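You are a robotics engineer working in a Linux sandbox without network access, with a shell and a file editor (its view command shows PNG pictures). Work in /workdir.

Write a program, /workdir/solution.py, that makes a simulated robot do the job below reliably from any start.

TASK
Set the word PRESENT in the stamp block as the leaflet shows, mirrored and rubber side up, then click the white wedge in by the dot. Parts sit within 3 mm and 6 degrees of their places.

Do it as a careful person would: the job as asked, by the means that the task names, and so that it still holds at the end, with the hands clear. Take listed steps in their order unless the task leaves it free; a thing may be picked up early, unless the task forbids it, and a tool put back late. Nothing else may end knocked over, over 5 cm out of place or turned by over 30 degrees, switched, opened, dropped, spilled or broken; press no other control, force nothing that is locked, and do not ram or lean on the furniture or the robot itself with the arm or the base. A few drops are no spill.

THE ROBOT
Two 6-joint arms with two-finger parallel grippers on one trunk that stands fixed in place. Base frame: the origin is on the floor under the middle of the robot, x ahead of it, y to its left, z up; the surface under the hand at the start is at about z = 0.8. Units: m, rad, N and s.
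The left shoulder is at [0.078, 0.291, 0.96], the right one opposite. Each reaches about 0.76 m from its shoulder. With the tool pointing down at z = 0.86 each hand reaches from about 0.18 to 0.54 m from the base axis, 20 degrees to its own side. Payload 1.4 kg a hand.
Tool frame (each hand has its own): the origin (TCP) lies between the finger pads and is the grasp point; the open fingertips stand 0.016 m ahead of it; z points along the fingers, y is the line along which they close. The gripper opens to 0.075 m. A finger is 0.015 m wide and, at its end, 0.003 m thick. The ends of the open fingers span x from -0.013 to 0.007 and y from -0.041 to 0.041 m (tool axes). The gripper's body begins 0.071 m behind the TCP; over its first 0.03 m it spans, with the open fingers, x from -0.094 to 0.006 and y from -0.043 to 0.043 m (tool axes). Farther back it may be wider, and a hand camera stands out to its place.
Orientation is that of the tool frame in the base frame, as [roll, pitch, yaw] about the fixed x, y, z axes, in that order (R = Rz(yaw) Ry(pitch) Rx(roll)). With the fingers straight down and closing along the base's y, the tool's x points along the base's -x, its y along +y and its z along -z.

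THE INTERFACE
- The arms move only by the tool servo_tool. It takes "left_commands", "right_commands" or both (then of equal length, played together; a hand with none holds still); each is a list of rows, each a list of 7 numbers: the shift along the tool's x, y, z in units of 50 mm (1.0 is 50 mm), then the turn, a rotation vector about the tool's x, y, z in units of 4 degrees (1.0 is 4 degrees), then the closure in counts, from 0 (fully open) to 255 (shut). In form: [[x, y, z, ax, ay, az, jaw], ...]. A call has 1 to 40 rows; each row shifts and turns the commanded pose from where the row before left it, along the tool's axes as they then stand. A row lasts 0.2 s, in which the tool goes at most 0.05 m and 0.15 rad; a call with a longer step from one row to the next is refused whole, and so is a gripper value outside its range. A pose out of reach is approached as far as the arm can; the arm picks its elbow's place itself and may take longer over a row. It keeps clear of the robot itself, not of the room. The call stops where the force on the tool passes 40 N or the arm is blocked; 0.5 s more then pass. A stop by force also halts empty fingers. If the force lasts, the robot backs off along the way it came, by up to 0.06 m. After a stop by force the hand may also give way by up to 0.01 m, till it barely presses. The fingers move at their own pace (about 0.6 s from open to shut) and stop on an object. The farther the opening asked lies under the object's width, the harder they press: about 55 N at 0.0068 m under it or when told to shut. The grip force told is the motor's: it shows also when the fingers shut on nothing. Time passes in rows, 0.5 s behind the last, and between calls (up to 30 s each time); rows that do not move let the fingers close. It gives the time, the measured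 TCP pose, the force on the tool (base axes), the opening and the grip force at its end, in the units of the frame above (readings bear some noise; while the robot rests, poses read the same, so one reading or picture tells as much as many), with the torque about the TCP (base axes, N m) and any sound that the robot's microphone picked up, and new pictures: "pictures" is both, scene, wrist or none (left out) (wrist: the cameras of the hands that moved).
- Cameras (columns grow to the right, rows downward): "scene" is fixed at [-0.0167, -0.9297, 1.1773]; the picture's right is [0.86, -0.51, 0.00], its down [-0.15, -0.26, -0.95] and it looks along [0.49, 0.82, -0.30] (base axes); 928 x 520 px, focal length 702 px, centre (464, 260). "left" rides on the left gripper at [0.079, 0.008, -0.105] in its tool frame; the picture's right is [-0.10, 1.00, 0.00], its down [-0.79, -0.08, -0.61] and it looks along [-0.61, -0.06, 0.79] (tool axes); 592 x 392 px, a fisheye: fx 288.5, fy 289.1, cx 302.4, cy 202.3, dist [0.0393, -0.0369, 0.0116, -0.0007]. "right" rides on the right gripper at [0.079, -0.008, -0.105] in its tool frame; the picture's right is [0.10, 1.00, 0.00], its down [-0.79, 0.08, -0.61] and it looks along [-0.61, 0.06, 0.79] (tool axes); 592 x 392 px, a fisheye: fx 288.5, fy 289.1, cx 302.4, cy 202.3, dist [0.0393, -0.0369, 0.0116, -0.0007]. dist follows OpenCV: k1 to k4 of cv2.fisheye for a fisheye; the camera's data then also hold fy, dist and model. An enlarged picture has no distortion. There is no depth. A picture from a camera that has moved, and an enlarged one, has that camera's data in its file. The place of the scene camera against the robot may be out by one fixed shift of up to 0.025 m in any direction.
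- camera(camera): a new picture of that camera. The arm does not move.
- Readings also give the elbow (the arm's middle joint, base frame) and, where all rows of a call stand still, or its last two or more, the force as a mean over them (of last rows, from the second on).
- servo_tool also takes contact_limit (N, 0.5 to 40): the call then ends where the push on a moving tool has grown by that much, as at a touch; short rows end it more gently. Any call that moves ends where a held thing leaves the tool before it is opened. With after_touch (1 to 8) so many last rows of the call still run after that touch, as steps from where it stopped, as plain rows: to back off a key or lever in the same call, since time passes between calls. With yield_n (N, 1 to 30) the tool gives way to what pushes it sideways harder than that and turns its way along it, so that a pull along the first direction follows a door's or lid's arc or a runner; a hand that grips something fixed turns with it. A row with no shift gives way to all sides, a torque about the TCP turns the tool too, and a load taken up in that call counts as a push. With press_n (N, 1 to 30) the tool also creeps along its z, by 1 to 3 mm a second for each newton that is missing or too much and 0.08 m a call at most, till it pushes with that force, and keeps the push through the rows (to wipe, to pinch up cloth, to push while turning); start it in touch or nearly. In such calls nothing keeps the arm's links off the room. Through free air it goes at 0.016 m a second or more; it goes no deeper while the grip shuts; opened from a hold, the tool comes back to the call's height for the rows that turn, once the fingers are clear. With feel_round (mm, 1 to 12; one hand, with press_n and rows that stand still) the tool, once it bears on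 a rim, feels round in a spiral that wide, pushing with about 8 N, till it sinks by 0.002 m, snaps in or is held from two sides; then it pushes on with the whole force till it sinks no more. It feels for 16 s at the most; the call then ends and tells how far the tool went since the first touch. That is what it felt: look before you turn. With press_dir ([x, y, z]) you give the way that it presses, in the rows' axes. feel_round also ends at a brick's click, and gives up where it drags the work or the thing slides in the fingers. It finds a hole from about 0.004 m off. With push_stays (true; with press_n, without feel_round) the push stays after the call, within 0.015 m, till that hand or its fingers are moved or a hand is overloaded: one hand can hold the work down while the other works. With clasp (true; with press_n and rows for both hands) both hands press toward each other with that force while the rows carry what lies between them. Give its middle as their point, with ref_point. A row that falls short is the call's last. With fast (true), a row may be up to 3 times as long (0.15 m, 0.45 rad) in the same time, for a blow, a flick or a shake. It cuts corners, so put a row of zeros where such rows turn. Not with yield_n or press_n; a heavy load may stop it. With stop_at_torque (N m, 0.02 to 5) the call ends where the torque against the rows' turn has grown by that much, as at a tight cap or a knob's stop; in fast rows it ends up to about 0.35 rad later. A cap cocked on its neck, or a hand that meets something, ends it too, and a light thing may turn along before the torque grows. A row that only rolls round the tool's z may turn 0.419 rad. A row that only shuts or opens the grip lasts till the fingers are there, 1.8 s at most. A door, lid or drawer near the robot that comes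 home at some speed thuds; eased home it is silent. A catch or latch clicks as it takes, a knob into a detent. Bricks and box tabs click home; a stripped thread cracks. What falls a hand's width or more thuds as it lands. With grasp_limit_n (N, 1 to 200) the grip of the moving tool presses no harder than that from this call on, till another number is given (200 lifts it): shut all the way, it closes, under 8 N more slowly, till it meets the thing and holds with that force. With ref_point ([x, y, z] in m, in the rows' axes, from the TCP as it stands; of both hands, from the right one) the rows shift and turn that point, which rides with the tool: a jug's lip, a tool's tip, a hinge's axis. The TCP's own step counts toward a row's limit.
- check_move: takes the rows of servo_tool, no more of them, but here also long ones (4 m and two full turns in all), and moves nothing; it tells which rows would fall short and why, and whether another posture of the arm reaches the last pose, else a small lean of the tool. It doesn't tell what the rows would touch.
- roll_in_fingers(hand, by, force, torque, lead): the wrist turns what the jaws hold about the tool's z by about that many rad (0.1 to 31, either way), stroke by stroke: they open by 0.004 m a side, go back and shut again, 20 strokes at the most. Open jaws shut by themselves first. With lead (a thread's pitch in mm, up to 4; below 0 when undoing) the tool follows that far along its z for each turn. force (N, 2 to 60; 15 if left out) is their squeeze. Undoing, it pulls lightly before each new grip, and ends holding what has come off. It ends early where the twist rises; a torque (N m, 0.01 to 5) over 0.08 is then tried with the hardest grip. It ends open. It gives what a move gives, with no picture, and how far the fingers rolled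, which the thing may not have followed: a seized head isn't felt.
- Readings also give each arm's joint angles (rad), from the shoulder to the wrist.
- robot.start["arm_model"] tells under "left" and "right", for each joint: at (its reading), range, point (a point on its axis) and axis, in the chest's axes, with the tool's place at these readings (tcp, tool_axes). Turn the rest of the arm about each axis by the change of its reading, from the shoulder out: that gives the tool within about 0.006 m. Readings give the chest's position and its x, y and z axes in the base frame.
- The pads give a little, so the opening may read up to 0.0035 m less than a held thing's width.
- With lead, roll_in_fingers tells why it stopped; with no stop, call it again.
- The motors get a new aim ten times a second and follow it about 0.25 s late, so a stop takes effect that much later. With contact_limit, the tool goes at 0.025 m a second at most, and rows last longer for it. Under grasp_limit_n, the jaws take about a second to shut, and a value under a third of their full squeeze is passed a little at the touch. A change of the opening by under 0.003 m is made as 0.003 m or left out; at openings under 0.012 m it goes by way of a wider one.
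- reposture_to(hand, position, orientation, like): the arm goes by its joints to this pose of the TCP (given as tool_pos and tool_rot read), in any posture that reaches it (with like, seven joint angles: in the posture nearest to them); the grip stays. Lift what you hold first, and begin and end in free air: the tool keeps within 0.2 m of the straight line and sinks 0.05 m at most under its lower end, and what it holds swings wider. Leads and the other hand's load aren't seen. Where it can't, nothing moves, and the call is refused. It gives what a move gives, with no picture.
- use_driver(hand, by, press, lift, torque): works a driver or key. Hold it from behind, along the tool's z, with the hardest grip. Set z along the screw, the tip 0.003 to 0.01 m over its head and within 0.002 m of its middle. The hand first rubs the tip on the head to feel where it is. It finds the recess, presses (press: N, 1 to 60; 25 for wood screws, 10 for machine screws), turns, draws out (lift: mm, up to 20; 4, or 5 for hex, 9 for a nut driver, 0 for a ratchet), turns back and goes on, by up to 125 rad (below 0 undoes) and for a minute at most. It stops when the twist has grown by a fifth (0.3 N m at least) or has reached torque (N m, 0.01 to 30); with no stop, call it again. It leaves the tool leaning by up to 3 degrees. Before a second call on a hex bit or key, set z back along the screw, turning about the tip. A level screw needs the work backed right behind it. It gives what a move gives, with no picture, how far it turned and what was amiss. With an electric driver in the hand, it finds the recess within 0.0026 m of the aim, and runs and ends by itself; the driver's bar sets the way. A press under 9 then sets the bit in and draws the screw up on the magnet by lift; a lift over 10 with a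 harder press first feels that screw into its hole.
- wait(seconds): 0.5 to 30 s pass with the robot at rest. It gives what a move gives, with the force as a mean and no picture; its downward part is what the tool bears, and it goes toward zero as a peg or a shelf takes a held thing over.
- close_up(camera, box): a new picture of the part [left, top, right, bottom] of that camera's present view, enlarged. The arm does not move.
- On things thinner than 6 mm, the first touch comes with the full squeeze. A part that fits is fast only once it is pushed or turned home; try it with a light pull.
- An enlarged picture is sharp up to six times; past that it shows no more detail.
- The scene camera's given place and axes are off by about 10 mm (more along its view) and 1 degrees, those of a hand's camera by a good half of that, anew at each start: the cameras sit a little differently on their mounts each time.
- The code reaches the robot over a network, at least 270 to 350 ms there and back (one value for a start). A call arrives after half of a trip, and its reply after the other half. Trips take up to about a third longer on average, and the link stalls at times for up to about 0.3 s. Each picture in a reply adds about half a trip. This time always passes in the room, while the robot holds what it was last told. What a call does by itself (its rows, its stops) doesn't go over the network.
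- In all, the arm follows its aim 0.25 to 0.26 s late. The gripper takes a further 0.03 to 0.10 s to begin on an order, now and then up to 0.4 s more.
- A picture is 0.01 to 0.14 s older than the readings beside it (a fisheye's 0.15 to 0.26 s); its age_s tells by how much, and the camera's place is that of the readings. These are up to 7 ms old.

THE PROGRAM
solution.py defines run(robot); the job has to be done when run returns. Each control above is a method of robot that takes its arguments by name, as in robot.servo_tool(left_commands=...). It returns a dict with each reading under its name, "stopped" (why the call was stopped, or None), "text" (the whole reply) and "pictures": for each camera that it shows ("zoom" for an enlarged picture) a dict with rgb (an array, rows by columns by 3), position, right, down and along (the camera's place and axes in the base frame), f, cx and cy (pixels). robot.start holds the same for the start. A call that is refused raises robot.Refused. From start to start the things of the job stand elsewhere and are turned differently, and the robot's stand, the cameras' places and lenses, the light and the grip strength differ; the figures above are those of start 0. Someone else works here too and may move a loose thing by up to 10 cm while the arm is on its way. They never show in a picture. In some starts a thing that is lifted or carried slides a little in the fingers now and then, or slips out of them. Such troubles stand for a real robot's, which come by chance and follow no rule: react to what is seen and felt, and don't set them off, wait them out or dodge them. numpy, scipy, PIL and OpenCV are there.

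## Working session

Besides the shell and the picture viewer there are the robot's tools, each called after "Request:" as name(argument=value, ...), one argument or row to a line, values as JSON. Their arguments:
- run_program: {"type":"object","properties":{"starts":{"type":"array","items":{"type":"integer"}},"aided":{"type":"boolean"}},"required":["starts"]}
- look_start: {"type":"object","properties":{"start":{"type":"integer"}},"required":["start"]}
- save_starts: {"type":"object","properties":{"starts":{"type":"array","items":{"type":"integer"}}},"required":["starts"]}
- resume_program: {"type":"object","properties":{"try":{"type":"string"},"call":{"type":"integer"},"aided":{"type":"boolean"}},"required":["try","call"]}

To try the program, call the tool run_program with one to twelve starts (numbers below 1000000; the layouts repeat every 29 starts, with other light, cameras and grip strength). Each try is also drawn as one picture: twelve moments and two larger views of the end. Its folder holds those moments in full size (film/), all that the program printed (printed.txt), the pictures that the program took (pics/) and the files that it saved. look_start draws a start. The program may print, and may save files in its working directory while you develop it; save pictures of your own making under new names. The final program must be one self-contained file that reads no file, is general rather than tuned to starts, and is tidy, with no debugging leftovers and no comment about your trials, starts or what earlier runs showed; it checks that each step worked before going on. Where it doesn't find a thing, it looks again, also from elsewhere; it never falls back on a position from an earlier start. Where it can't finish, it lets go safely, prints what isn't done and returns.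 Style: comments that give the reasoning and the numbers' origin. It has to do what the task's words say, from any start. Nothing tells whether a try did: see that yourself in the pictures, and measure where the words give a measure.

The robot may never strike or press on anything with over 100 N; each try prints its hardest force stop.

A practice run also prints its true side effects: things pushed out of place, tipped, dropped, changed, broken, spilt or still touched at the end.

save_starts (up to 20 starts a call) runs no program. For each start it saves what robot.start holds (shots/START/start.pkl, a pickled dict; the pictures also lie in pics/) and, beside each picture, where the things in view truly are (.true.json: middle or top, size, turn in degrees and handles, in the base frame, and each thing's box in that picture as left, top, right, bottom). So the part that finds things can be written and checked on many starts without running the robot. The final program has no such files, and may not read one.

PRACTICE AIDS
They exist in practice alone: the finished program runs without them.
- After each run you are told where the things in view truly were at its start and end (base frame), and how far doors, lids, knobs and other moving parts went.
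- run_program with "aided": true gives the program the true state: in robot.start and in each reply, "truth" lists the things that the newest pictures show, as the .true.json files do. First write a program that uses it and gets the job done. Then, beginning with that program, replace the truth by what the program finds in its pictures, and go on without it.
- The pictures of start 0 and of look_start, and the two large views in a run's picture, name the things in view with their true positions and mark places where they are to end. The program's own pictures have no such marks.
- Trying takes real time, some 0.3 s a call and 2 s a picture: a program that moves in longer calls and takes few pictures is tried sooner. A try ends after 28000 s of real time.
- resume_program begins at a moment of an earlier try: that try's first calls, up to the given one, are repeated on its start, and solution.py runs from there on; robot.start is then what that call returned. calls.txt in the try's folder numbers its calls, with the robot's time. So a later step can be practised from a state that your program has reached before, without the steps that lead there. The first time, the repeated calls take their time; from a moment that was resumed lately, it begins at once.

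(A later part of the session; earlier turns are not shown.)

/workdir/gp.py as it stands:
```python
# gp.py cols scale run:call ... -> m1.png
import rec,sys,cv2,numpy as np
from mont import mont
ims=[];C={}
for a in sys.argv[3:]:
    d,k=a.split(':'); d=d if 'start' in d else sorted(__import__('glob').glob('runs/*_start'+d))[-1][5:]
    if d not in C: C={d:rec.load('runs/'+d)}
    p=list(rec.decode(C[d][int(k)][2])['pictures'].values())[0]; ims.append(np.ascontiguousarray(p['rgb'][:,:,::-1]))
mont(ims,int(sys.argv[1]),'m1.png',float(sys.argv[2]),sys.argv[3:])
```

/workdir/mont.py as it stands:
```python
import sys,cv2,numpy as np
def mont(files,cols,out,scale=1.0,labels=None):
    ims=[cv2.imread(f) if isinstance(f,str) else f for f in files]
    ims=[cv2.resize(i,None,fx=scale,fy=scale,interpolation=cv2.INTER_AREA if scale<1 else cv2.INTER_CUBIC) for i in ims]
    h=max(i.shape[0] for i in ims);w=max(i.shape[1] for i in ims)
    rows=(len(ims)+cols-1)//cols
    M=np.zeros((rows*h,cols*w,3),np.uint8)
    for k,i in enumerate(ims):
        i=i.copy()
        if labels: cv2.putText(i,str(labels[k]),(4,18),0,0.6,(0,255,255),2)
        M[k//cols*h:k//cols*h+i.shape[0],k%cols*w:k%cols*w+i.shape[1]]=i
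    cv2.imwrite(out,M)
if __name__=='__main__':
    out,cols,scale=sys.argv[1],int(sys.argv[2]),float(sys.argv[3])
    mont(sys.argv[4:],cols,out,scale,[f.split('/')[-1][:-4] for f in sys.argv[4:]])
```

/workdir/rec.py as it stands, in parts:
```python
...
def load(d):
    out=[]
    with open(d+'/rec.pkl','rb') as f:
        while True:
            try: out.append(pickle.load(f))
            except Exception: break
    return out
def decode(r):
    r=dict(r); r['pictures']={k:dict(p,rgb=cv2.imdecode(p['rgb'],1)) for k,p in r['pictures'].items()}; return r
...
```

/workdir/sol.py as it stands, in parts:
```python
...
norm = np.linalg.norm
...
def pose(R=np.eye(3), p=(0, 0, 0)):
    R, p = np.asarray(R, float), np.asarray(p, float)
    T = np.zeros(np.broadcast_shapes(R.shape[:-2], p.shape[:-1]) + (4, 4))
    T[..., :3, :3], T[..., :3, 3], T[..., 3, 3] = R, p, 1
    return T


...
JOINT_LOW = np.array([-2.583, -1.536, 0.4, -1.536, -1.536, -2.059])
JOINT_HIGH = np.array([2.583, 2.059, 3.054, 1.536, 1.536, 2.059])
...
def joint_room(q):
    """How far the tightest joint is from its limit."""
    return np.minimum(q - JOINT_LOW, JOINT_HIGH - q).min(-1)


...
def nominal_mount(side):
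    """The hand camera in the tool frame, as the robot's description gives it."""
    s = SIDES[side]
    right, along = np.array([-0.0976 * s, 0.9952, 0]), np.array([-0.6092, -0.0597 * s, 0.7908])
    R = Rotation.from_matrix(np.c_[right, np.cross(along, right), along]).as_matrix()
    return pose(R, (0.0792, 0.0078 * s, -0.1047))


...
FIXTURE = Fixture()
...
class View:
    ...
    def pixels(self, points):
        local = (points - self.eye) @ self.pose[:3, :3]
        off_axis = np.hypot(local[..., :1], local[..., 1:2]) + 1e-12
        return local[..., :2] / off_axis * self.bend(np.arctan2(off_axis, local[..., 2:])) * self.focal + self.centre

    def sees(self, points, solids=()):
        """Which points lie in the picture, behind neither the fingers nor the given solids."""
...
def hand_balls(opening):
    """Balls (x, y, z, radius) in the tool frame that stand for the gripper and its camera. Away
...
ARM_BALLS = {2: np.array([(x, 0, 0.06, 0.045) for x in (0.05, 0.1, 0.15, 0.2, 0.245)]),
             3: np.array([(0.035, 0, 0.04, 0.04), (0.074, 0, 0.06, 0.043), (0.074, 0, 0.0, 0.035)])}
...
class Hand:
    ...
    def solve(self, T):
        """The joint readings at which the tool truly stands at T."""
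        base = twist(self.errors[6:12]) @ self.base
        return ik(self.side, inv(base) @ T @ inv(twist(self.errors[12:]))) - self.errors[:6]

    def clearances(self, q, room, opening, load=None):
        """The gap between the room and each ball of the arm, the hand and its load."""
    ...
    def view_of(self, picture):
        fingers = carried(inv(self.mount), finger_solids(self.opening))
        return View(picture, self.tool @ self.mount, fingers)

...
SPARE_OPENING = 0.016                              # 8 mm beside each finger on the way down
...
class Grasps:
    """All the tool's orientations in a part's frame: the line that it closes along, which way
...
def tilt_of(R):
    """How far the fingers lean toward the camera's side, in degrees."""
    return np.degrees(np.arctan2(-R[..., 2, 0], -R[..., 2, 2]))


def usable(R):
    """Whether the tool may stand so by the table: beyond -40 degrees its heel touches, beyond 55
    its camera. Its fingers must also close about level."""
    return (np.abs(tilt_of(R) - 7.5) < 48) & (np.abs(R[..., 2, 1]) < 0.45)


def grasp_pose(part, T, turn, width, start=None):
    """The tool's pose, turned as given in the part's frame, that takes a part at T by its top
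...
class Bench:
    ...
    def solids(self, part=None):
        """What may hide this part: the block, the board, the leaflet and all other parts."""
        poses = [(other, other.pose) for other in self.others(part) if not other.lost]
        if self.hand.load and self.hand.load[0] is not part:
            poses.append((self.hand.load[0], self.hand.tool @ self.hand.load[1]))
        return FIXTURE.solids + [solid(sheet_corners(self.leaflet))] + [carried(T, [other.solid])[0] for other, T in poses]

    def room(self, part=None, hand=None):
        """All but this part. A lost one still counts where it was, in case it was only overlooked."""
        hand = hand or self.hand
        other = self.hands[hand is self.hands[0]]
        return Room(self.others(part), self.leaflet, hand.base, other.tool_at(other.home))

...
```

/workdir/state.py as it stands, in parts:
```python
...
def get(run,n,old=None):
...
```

```bash
cd /workdir && awk '{n=substr($1,2)+0} n>=82&&n<=100' runs/010_start0/log.txt | grep place; cat > x7.py <<'EOF'
import state,sys,time,u5,sol
from sol import *
from devlog import describe
np.set_printoptions(precision=3,suppress=True,linewidth=200)
def why(J,p,h,lines):
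    g=Grasps(p); room=J.room(p,h)
    R=p.pose[:3,:3]@g.turns
    for k in np.flatnonzero(usable(R)&np.isin(g.lines,lines))[::2]:
        w=g.widths[g.lines[k]]; T,d=grasp_pose(p,p.pose,g.turns[k],w); q=h.solve(T); c=h.clearances(q,room,w+SPARE_OPENING); balls=np.vstack([hand_balls(w+SPARE_OPENING),ARM_BALLS[2],ARM_BALLS[3]])
        print(g.lines[k],'yaw %4.0f tilt %3.0f'%(np.degrees(np.arctan2(-T[0,1],T[1,1])),tilt_of(T[:3,:3])),'depth %.1f'%(d*1e3),'room %.2f j%d'%(joint_room(q),np.minimum(q-JOINT_LOW,JOINT_HIGH-q).argmin()),'gap %.1f'%(c.min()*1e3),balls[c.argmin()],c.argmin()-len(balls))
if __name__=='__main__':
    J=state.get('010_start0',85); why(J,J.word[1],J.hands[1],(0,1))
EOF
python3 x7.py; python3 gp.py 3 1 0:84 0:85 0:99
```

```text
[84 122]   place right share 0.83  [ 2.6 -0.9  0.6 -0.   1.3 -0.7]
[89 128]   place right share 0.00 long [0. 0. 0. 0. 0. 0.]
[94 134]   place right share 0.88  [-1.9  0.8 -1.  -1.  -2.  -1.8]
[99 141]   place right share 0.00 long [0. 0. 0. 0. 0. 0.]
0 yaw  -48 tilt  54 depth 18.8 room 0.76 j4 gap -3.5 [-0.09  -0.041 -0.051  0.003] -61
0 yaw  -48 tilt  44 depth 18.8 room 0.95 j4 gap -9.7 [-0.068 -0.045 -0.068  0.005] -46
0 yaw  -48 tilt  34 depth 18.8 room 1.00 j5 gap -15.0 [-0.09  -0.042 -0.09   0.008] -26
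0 yaw  -48 tilt  24 depth 18.8 room 1.03 j5 gap -12.3 [-0.044 -0.042 -0.09   0.008] -24
0 yaw  -48 tilt  14 depth 18.8 room 0.91 j3 gap -27.6 [-0.044  0.    -0.14   0.038] -10
0 yaw  -48 tilt   4 depth 18.8 room 0.74 j3 gap -44.0 [0.035 0.    0.04  0.04 ] -3
0 yaw  -48 tilt  -6 depth 18.8 room 0.53 j3 gap -28.7 [0.245 0.    0.06  0.045] -4
0 yaw  -48 tilt -16 depth 18.8 room 0.26 j3 gap -40.5 [0.245 0.    0.06  0.045] -4
0 yaw  -48 tilt -26 depth 18.8 room -0.39 j2 gap -20.8 [0.245 0.    0.06  0.045] -4
0 yaw  -48 tilt -36 depth 18.8 room -0.39 j2 gap -33.8 [0.245 0.    0.06  0.045] -4
0 yaw  132 tilt -34 depth 18.8 room 0.14 j5 gap -8.5 [ 0.086  0.017 -0.1    0.005] -15
0 yaw  132 tilt -24 depth 18.8 room 0.11 j5 gap -6.5 [ 0.082  0.017 -0.13   0.005] -17
0 yaw  132 tilt -14 depth 18.8 room 0.06 j5 gap -0.2 [ 0.002  0.042 -0.09   0.008] -21
0 yaw  132 tilt  -4 depth 18.8 room -0.00 j5 gap -5.9 [ 0.002  0.042 -0.09   0.008] -21
0 yaw  132 tilt   6 depth 18.8 room -0.08 j5 gap -3.2 [-0.044  0.    -0.14   0.038] -10
0 yaw  132 tilt  16 depth 18.8 room -0.17 j5 gap -28.6 [0.035 0.    0.04  0.04 ] -3
0 yaw  132 tilt  26 depth 18.8 room -0.28 j5 gap -42.0 [-0.044  0.    -0.17   0.038] -9
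0 yaw  132 tilt  36 depth 18.8 room -0.42 j5 gap -39.6 [0.245 0.    0.06  0.045] -4
0 yaw  132 tilt  46 depth 18.8 room -0.57 j5 gap -32.2 [-0.044  0.    -0.17   0.038] -9
1 yaw   47 tilt  51 depth 18.8 room 0.76 j4 gap -36.5 [-0.044  0.    -0.17   0.038] -9
1 yaw   47 tilt  41 depth 18.8 room 0.87 j4 gap -44.7 [-0.044  0.    -0.17   0.038] -9
1 yaw   47 tilt  31 depth 18.8 room 0.69 j3 gap -33.0 [-0.044  0.    -0.17   0.038] -9
1 yaw   47 tilt  21 depth 18.8 room 0.38 j3 gap -36.1 [0.245 0.    0.06  0.045] -4
1 yaw   47 tilt  11 depth 18.8 room -0.39 j2 gap -19.1 [-0.044  0.    -0.17   0.038] -9
1 yaw   47 tilt   1 depth 18.8 room -0.39 j2 gap -15.8 [ 0.04   0.    -0.116  0.012] -13
1 yaw   47 tilt  -9 depth 18.8 room -0.39 j2 gap -3.4 [ 0.04   0.    -0.116  0.012] -13
1 yaw   47 tilt -19 depth 18.8 room -0.39 j2 gap 5.5 [ 0.015  0.    -0.116  0.012] -14
1 yaw   47 tilt -29 depth 18.8 room -0.48 j3 gap 8.3 [ 0.004 -0.022 -0.068  0.005] -30
1 yaw   47 tilt -39 depth 18.8 room -0.58 j3 gap -3.2 [ 0.006 -0.019 -0.026  0.002] -86
1 yaw -133 tilt -31 depth 18.8 room -0.34 j5 gap -42.0 [0.035 0.    0.04  0.04 ] -3
1 yaw -133 tilt -21 depth 18.8 room -0.30 j5 gap -40.2 [-0.044  0.    -0.17   0.038] -9
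1 yaw -133 tilt -11 depth 18.8 room -0.29 j5 gap -39.8 [-0.044  0.    -0.17   0.038] -9
1 yaw -133 tilt  -1 depth 18.8 room -0.30 j5 gap -45.9 [0.245 0.    0.06  0.045] -4
1 yaw -133 tilt   9 depth 18.8 room -0.39 j2 gap -35.8 [-0.044  0.    -0.17   0.038] -9
1 yaw -133 tilt  19 depth 18.8 room -0.44 j3 gap -21.4 [-0.044  0.    -0.11   0.038] -11
1 yaw -133 tilt  29 depth 18.8 room -0.55 j3 gap -13.4 [-0.044  0.    -0.11   0.038] -11
1 yaw -133 tilt  39 depth 18.8 room -0.66 j3 gap -13.9 [-0.09   0.042 -0.09   0.008] -25
1 yaw -133 tilt  49 depth 18.8 room -0.77 j3 gap -8.1 [-0.076  0.041 -0.051  0.003] -70
```

View /workdir/m1.png

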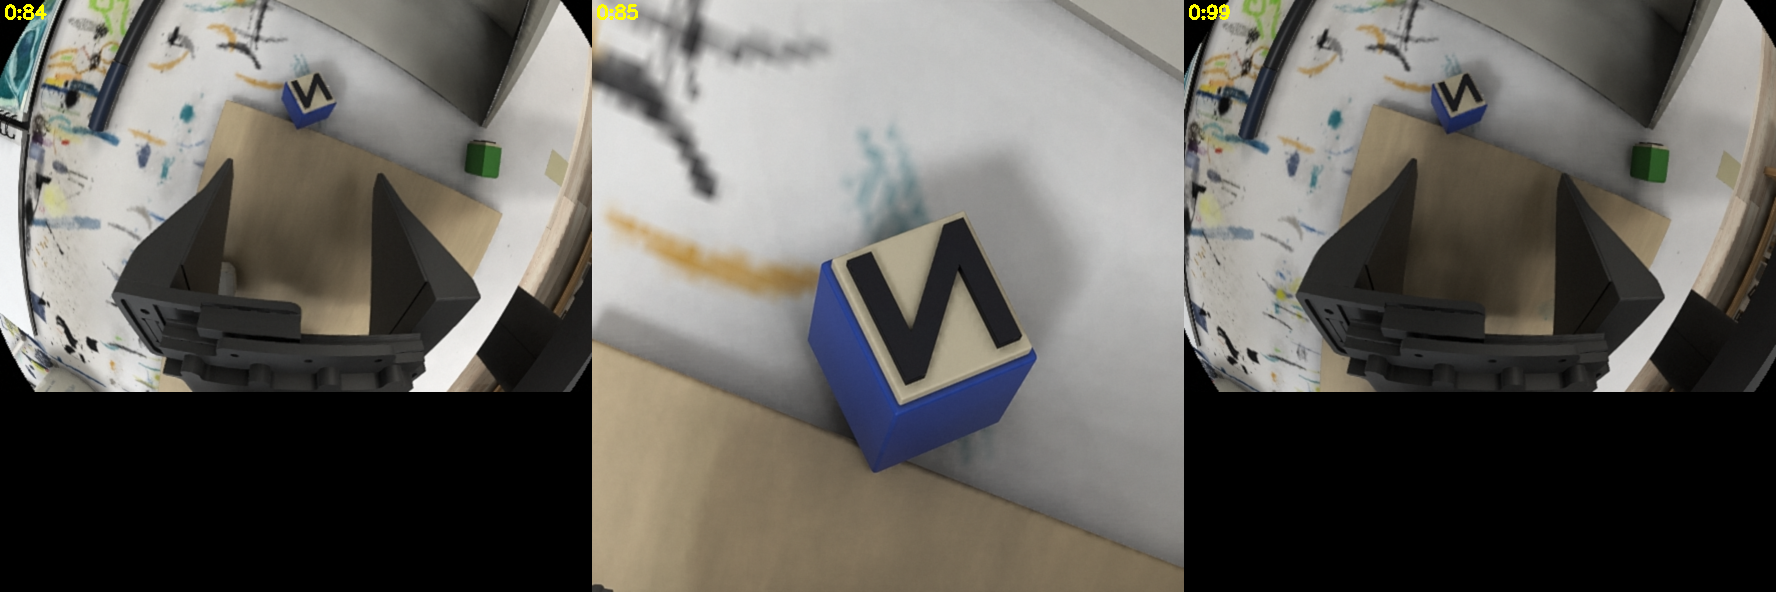

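```bash
cd /workdir && cat > x8.py <<'EOF'
import state,rec,cv2,sol
from sol import *
from mont import mont
np.set_printoptions(precision=1,suppress=True,linewidth=200)
L=rec.load('runs/010_start0'); ims=[]
for n in (84,89,94,99):
    J=state.get('010_start0',n-1); h=J.hand; V=h.view_of(rec.decode(L[n][2])['pictures'][h.side]); im=V.rgb.astype(np.uint8)[:,:,::-1].copy()
    ok=V.sees(FIXTURE.edges[:,:3],J.solids()); print(n,ok.sum(),np.unique(FIXTURE.names[ok],return_counts=True),h.joints*1e3)
    im=cv2.resize(im,None,fx=1.5,fy=1.5)
    for u in V.pixels(FIXTURE.edges[ok,:3]): cv2.circle(im,tuple(int(a*1.5) for a in u+.5),2,(0,0,255),-1)
    ims.append(im)
mont(ims,2,'m1.png',1,['84','89','94','99'])
EOF
python3 x8.py
```

```text
84 37 (array(['board'], dtype='<U10'), array([37])) [  503.8  1159.5   702.9  1428.7  -408.4 -1311.3]
89 38 (array(['board'], dtype='<U10'), array([38])) [  506.4  1140.5   735.7  1417.2  -410.1 -1313.5]
94 38 (array(['board'], dtype='<U10'), array([38])) [  508.9  1190.3   625.4  1485.2  -410.  -1304.4]
99 37 (array(['board'], dtype='<U10'), array([37])) [  511.1  1140.1   735.4  1405.3  -410.5 -1306.1]
```

View /workdir/m1.png

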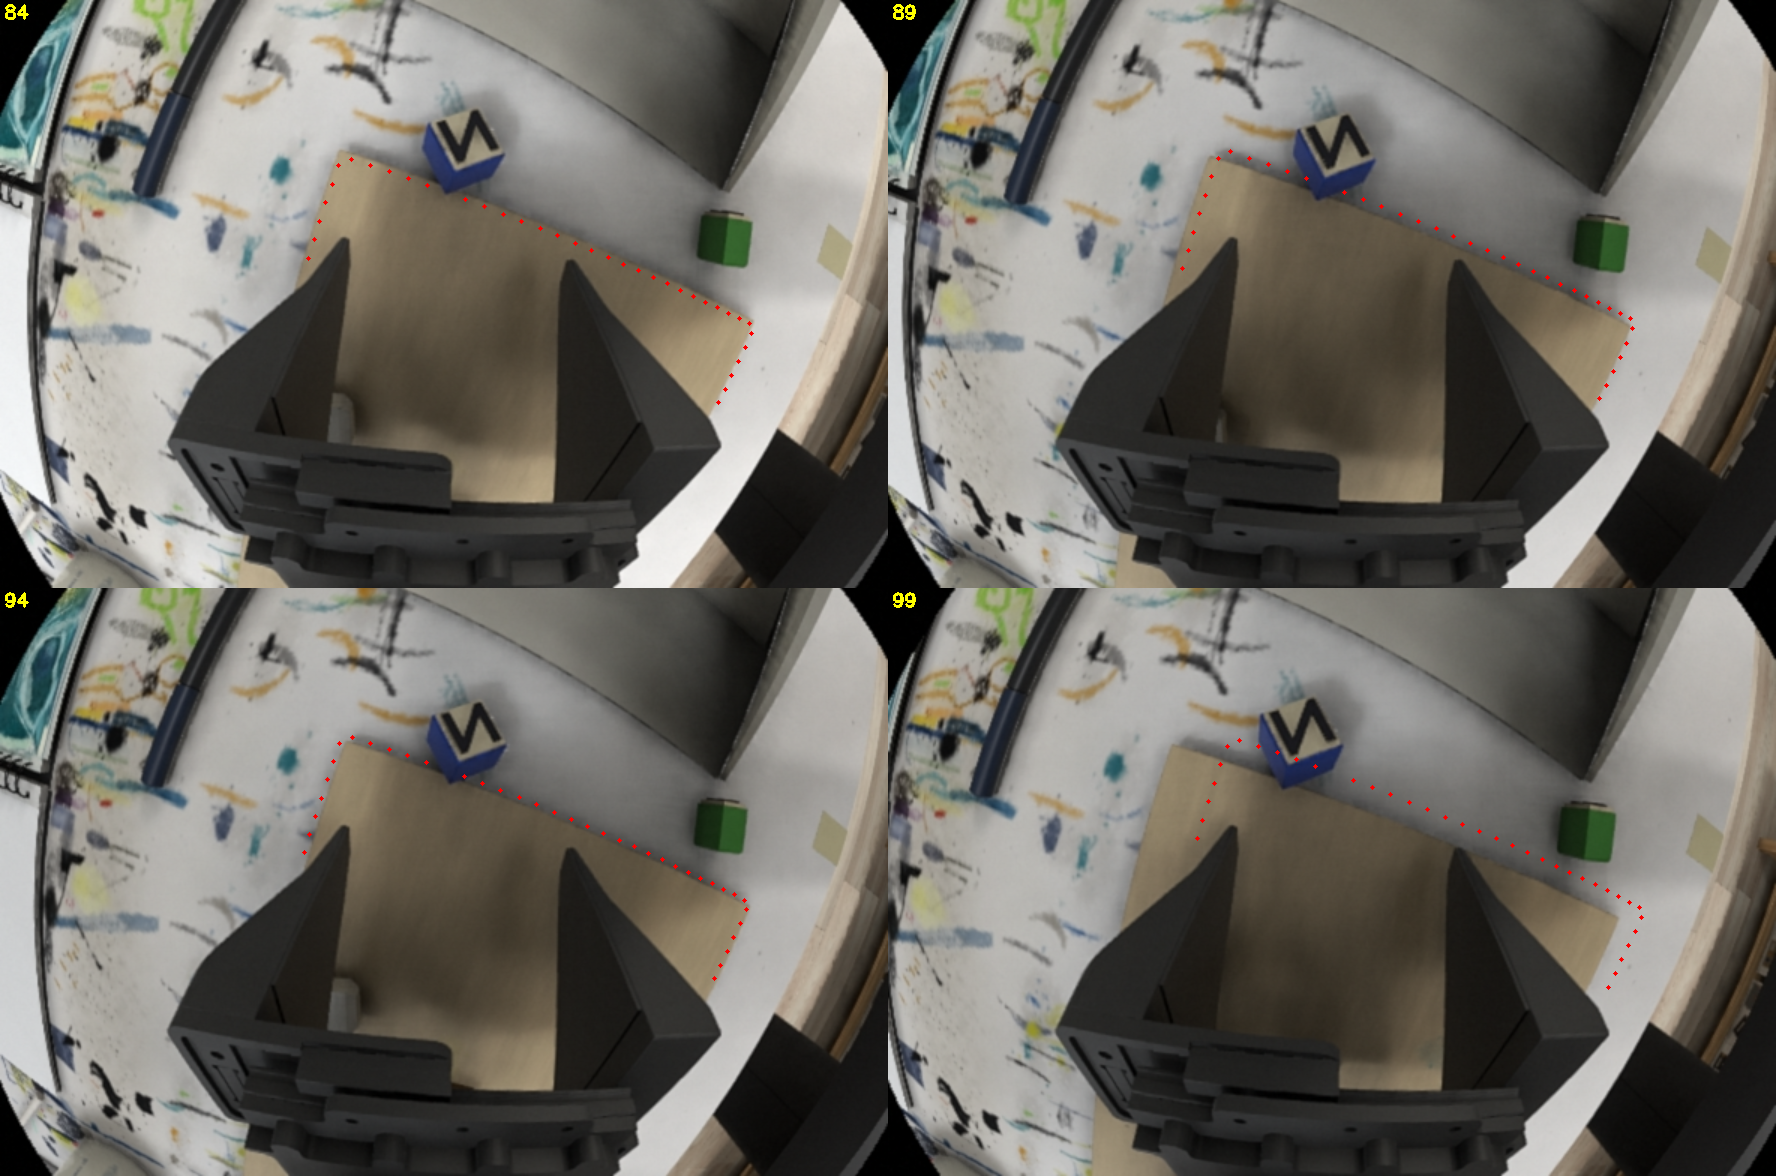

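```bash
cd /workdir && cat > x9.py <<'EOF'
import rec,glob,sys
from sol import *
np.set_printoptions(precision=1,suppress=True,linewidth=200)
for d in sorted(glob.glob('runs/%s_*'%sys.argv[1])):
    L=rec.load(d); last=None; E=[]
    for n,(name,kw,r) in enumerate(L):
        if name=='camera':
            s=kw['camera']; p=r['pictures'][s]; T=pose(Rotation.from_euler('xyz',last[s+'_tool_rot']).as_matrix(),last[s+'_tool_pos'])@nominal_mount(s)
            E.append((n,*(np.array(p['position'])-T[:3,3])*1e3))
            if d.endswith('t0') and n in(89,99): print(n,{k:v for k,v in r.items() if k not in('pictures','truth')},{k:v for k,v in p.items() if k!='rgb'},last['t'],len(L[n-1][1]['right_commands']),L[n-2][2]['t'])
        elif 'left_tool_pos' in r: last=r
    E=np.array(E); m=norm(E[:,1:],axis=1); print(d,len(E),np.percentile(m,[50,90,99]),E[m>1.5][:8].tolist())
EOF
python3 x9.py 010 | cut -c1-1200
```

```text
89 {'stopped': None, 'text': 'taken', 'taken': ''} {'position': array([ 0.5, -0.2,  1. ]), 'right': array([-0.9, -0.3,  0.1]), 'down': array([-0.3,  0.9,  0.2]), 'along': array([-0.2,  0.2, -1. ]), 'f': 288.5, 'cx': 302.4, 'cy': 202.3, 'fy': 289.1, 'dist': array([ 0., -0.,  0., -0.]), 'model': 'fisheye', 'age_s': 0.19} 128.3 1 127.2
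99 {'stopped': None, 'text': 'taken', 'taken': ''} {'position': array([ 0.5, -0.2,  1. ]), 'right': array([-0.9, -0.3,  0.1]), 'down': array([-0.3,  0.9,  0.2]), 'along': array([-0.1,  0.2, -1. ]), 'f': 288.5, 'cx': 302.4, 'cy': 202.3, 'fy': 289.1, 'dist': array([ 0., -0.,  0., -0.]), 'model': 'fisheye', 'age_s': 0.207} 140.6 1 139.4
runs/010_start0 34 [1.5 1.9 4.7] [[8.0, 2.2251259111008004, 0.6952850163304825, -0.433855726192256], [11.0, 1.2714417452725502, 1.0215458052634796, -0.16789825065677277], [13.0, 1.7361019441444192, 0.12558828818742818, 0.14347851351526053], [27.0, 1.3245294907198724, 0.8843821324691636, -0.024999439280248836], [32.0, 1.1652485067338847, 1.1278743964320963, 0.16397405901291684], [46.0, 1.4905788027894107, -0.007524824749166603, 0.4861771110298285], [50.0, 1.4689657933304456, 0.18219833702681765, -0.40053982137910893], [56.0, 1.6660235607266483, 0.0157514400416503, -0.012012026892604943]]
runs/010_start1 124 [1.3 1.5 1.8] [[22.0, -1.3702054124524188, -0.7306132289095213, 0.08483362111422199], [33.0, -0.9824674106323483, -1.1725036131839117, -0.37664225959122], [60.0, -0.8304949335367628, -1.5380327190284981, 0.33261943158557905], [107.0, -0.875424970237404, -1.1643748004131482, -0.5925083216247184], [109.0, -1.1077212313310159, -1.1076854667830156, -0.29489277083483145], [141.0, -1.0304775761204588, -1.1491318797022254, -0.020445778103450607], [177.0, -1.1100663689209145, -1.0258766072438474, -0.22739072951716288], [274.0, -1.671327017653157, -0.43039840126508216, 0.052931670849520884]]
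runs/010_start12 124 [1.4 1.8 2.4] [[8.0, 1.5500755172739855, 0.6701402653754851, -0.08490421172036022], [10.0, 1.6229400370208757, -0.3680080809133901, 0.10948740058824846], [11.0, 1.4725785912796385, 0.5044776666277562, -0.07591306020904298], [16.0, 1.5543503364949252, 0.05358485017798592, 0.25462212200944023], [18.0, 1.3169115887296523, -0.4576677161698267, 0.5967013755555639], [21.0, 1.4121064178428955, -0.42251314528399947, 0.6708801558628075], [37.0, 1.5984178696819007, 0.3486743735380583, -0.11213170599522204], [40.0, 1.7326762848898225, -0.32616777543044084, 0.4926276650285555]]
runs/010_start18 23 [1.2 1.7 1.9] [[10.0, -0.587146103394498, -1.7118658366539474, 0.04317246526719387], [16.0, -1.1432532072657153, -1.1671428480693955, 0.2861856283216113], [83.0, 0.03258775085596133, -1.9530138859830126, 0.23327954815877128], [87.0, -0.07902922539482216, -1.6875192555179386, -0.09008459435244642]]
runs/010_start2 156 [1.5 1.9 2.3] [[19.0, 1.197354442278975, -0.9569464132104799, 0.4241429564942889], [46.0, 1.3712366766103767, -0.8131733707701372, -0.03577345060845616], [52.0, 1.2181415262519923, -1.3360820100707937, 0.09222287844634636], [63.0, 1.4373931338899637, -1.3861125308097244, 0.14408032358015355], [78.0, 1.2563962088592007, -0.8971468351717804, 0.0850747952689801], [89.0, 1.3725151376509093, -0.750061347106562, 0.22504074254392492], [103.0, 0.9790942347484011, -1.4059256481756681, 0.5571878343905157], [106.0, -0.2631964600571246, -0.7133582545506556, 1.6754397064302484]]
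runs/010_start20 57 [1.6 1.9 2.1] [[6.0, -1.209836502509276, 1.043280372126698, 0.01874020067638149], [10.0, -1.4320180282903772, 0.4645016386450873, -0.06601286594709599], [17.0, -1.5369772760759903, 0.0910516823180163, -0.24491033422702202], [22.0, -1.891164574062132, 0.17288122317163368, -0.03954692488139511], [26.0, -1.744424442645054, -0.14112595317608556, 0.18838724133685147], [33.0, -1.5351509575571298, -0.013446598917110641, -0.05836042445195311], [36.0, -2.209577904096205, 0.36337038094910734, 0.11024382925728382], [42.0, -1.5390003192021218, 0.028424159674439453, 0.019054973825927135]]
runs/010_start21 270 [1.2 1.7 2.2] [[18.0, -0.5962474194135536, -0.9593394216194928, 1.78601688801161], [40.0, -1.0196713425995596, -1.2337798418946555, 0.4810744872726369], [76.0, 0.019035131413880357, -2.0560713443426444, 0.23440696205245803], [119.0, -0.4858975096346252, -1.698003503917786, 0.4610179239987744], [134.0, -1.55213887744432, 0.07957895678674387, 0.33586074750935335], [166.0, -1.240768837338202, -1.4012154626492912, -0.29659756551603245], [174.0, -1.1573936773136562, -1.2229277808714634, -0.23408519102952052], [190.0, -0.9480259153712423, -1.6468460647301453, -0.3622784511166932]]
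runs/010_start5 213 [1.2 1.4 1.9] [[17.0, 1.5846291298977633, -0.35006310730195667, 0.24633379510197173], [68.0, 1.1125004089344026, -1.48286693077182, -0.5953589149468863], [121.0, 0.4729798682737152, -1.4694401366061594, -0.2650567341977439], [180.0, 0.6440018577977824, -1.398234087223782, 0.26112953563972585], [233.0, 1.2345607158019134, -0.013701388324557917, 0.9076591204817408], [253.0, 1.0974196939085301, -1.4655873702530409, 0.024967598086789167], [263.0, 0.7647115309307728, -1.7662667404586552, -0.09703816925488162], [324.0, 1.510784692477396, -1.6695871024352271, 0.6025120846568921]]
```

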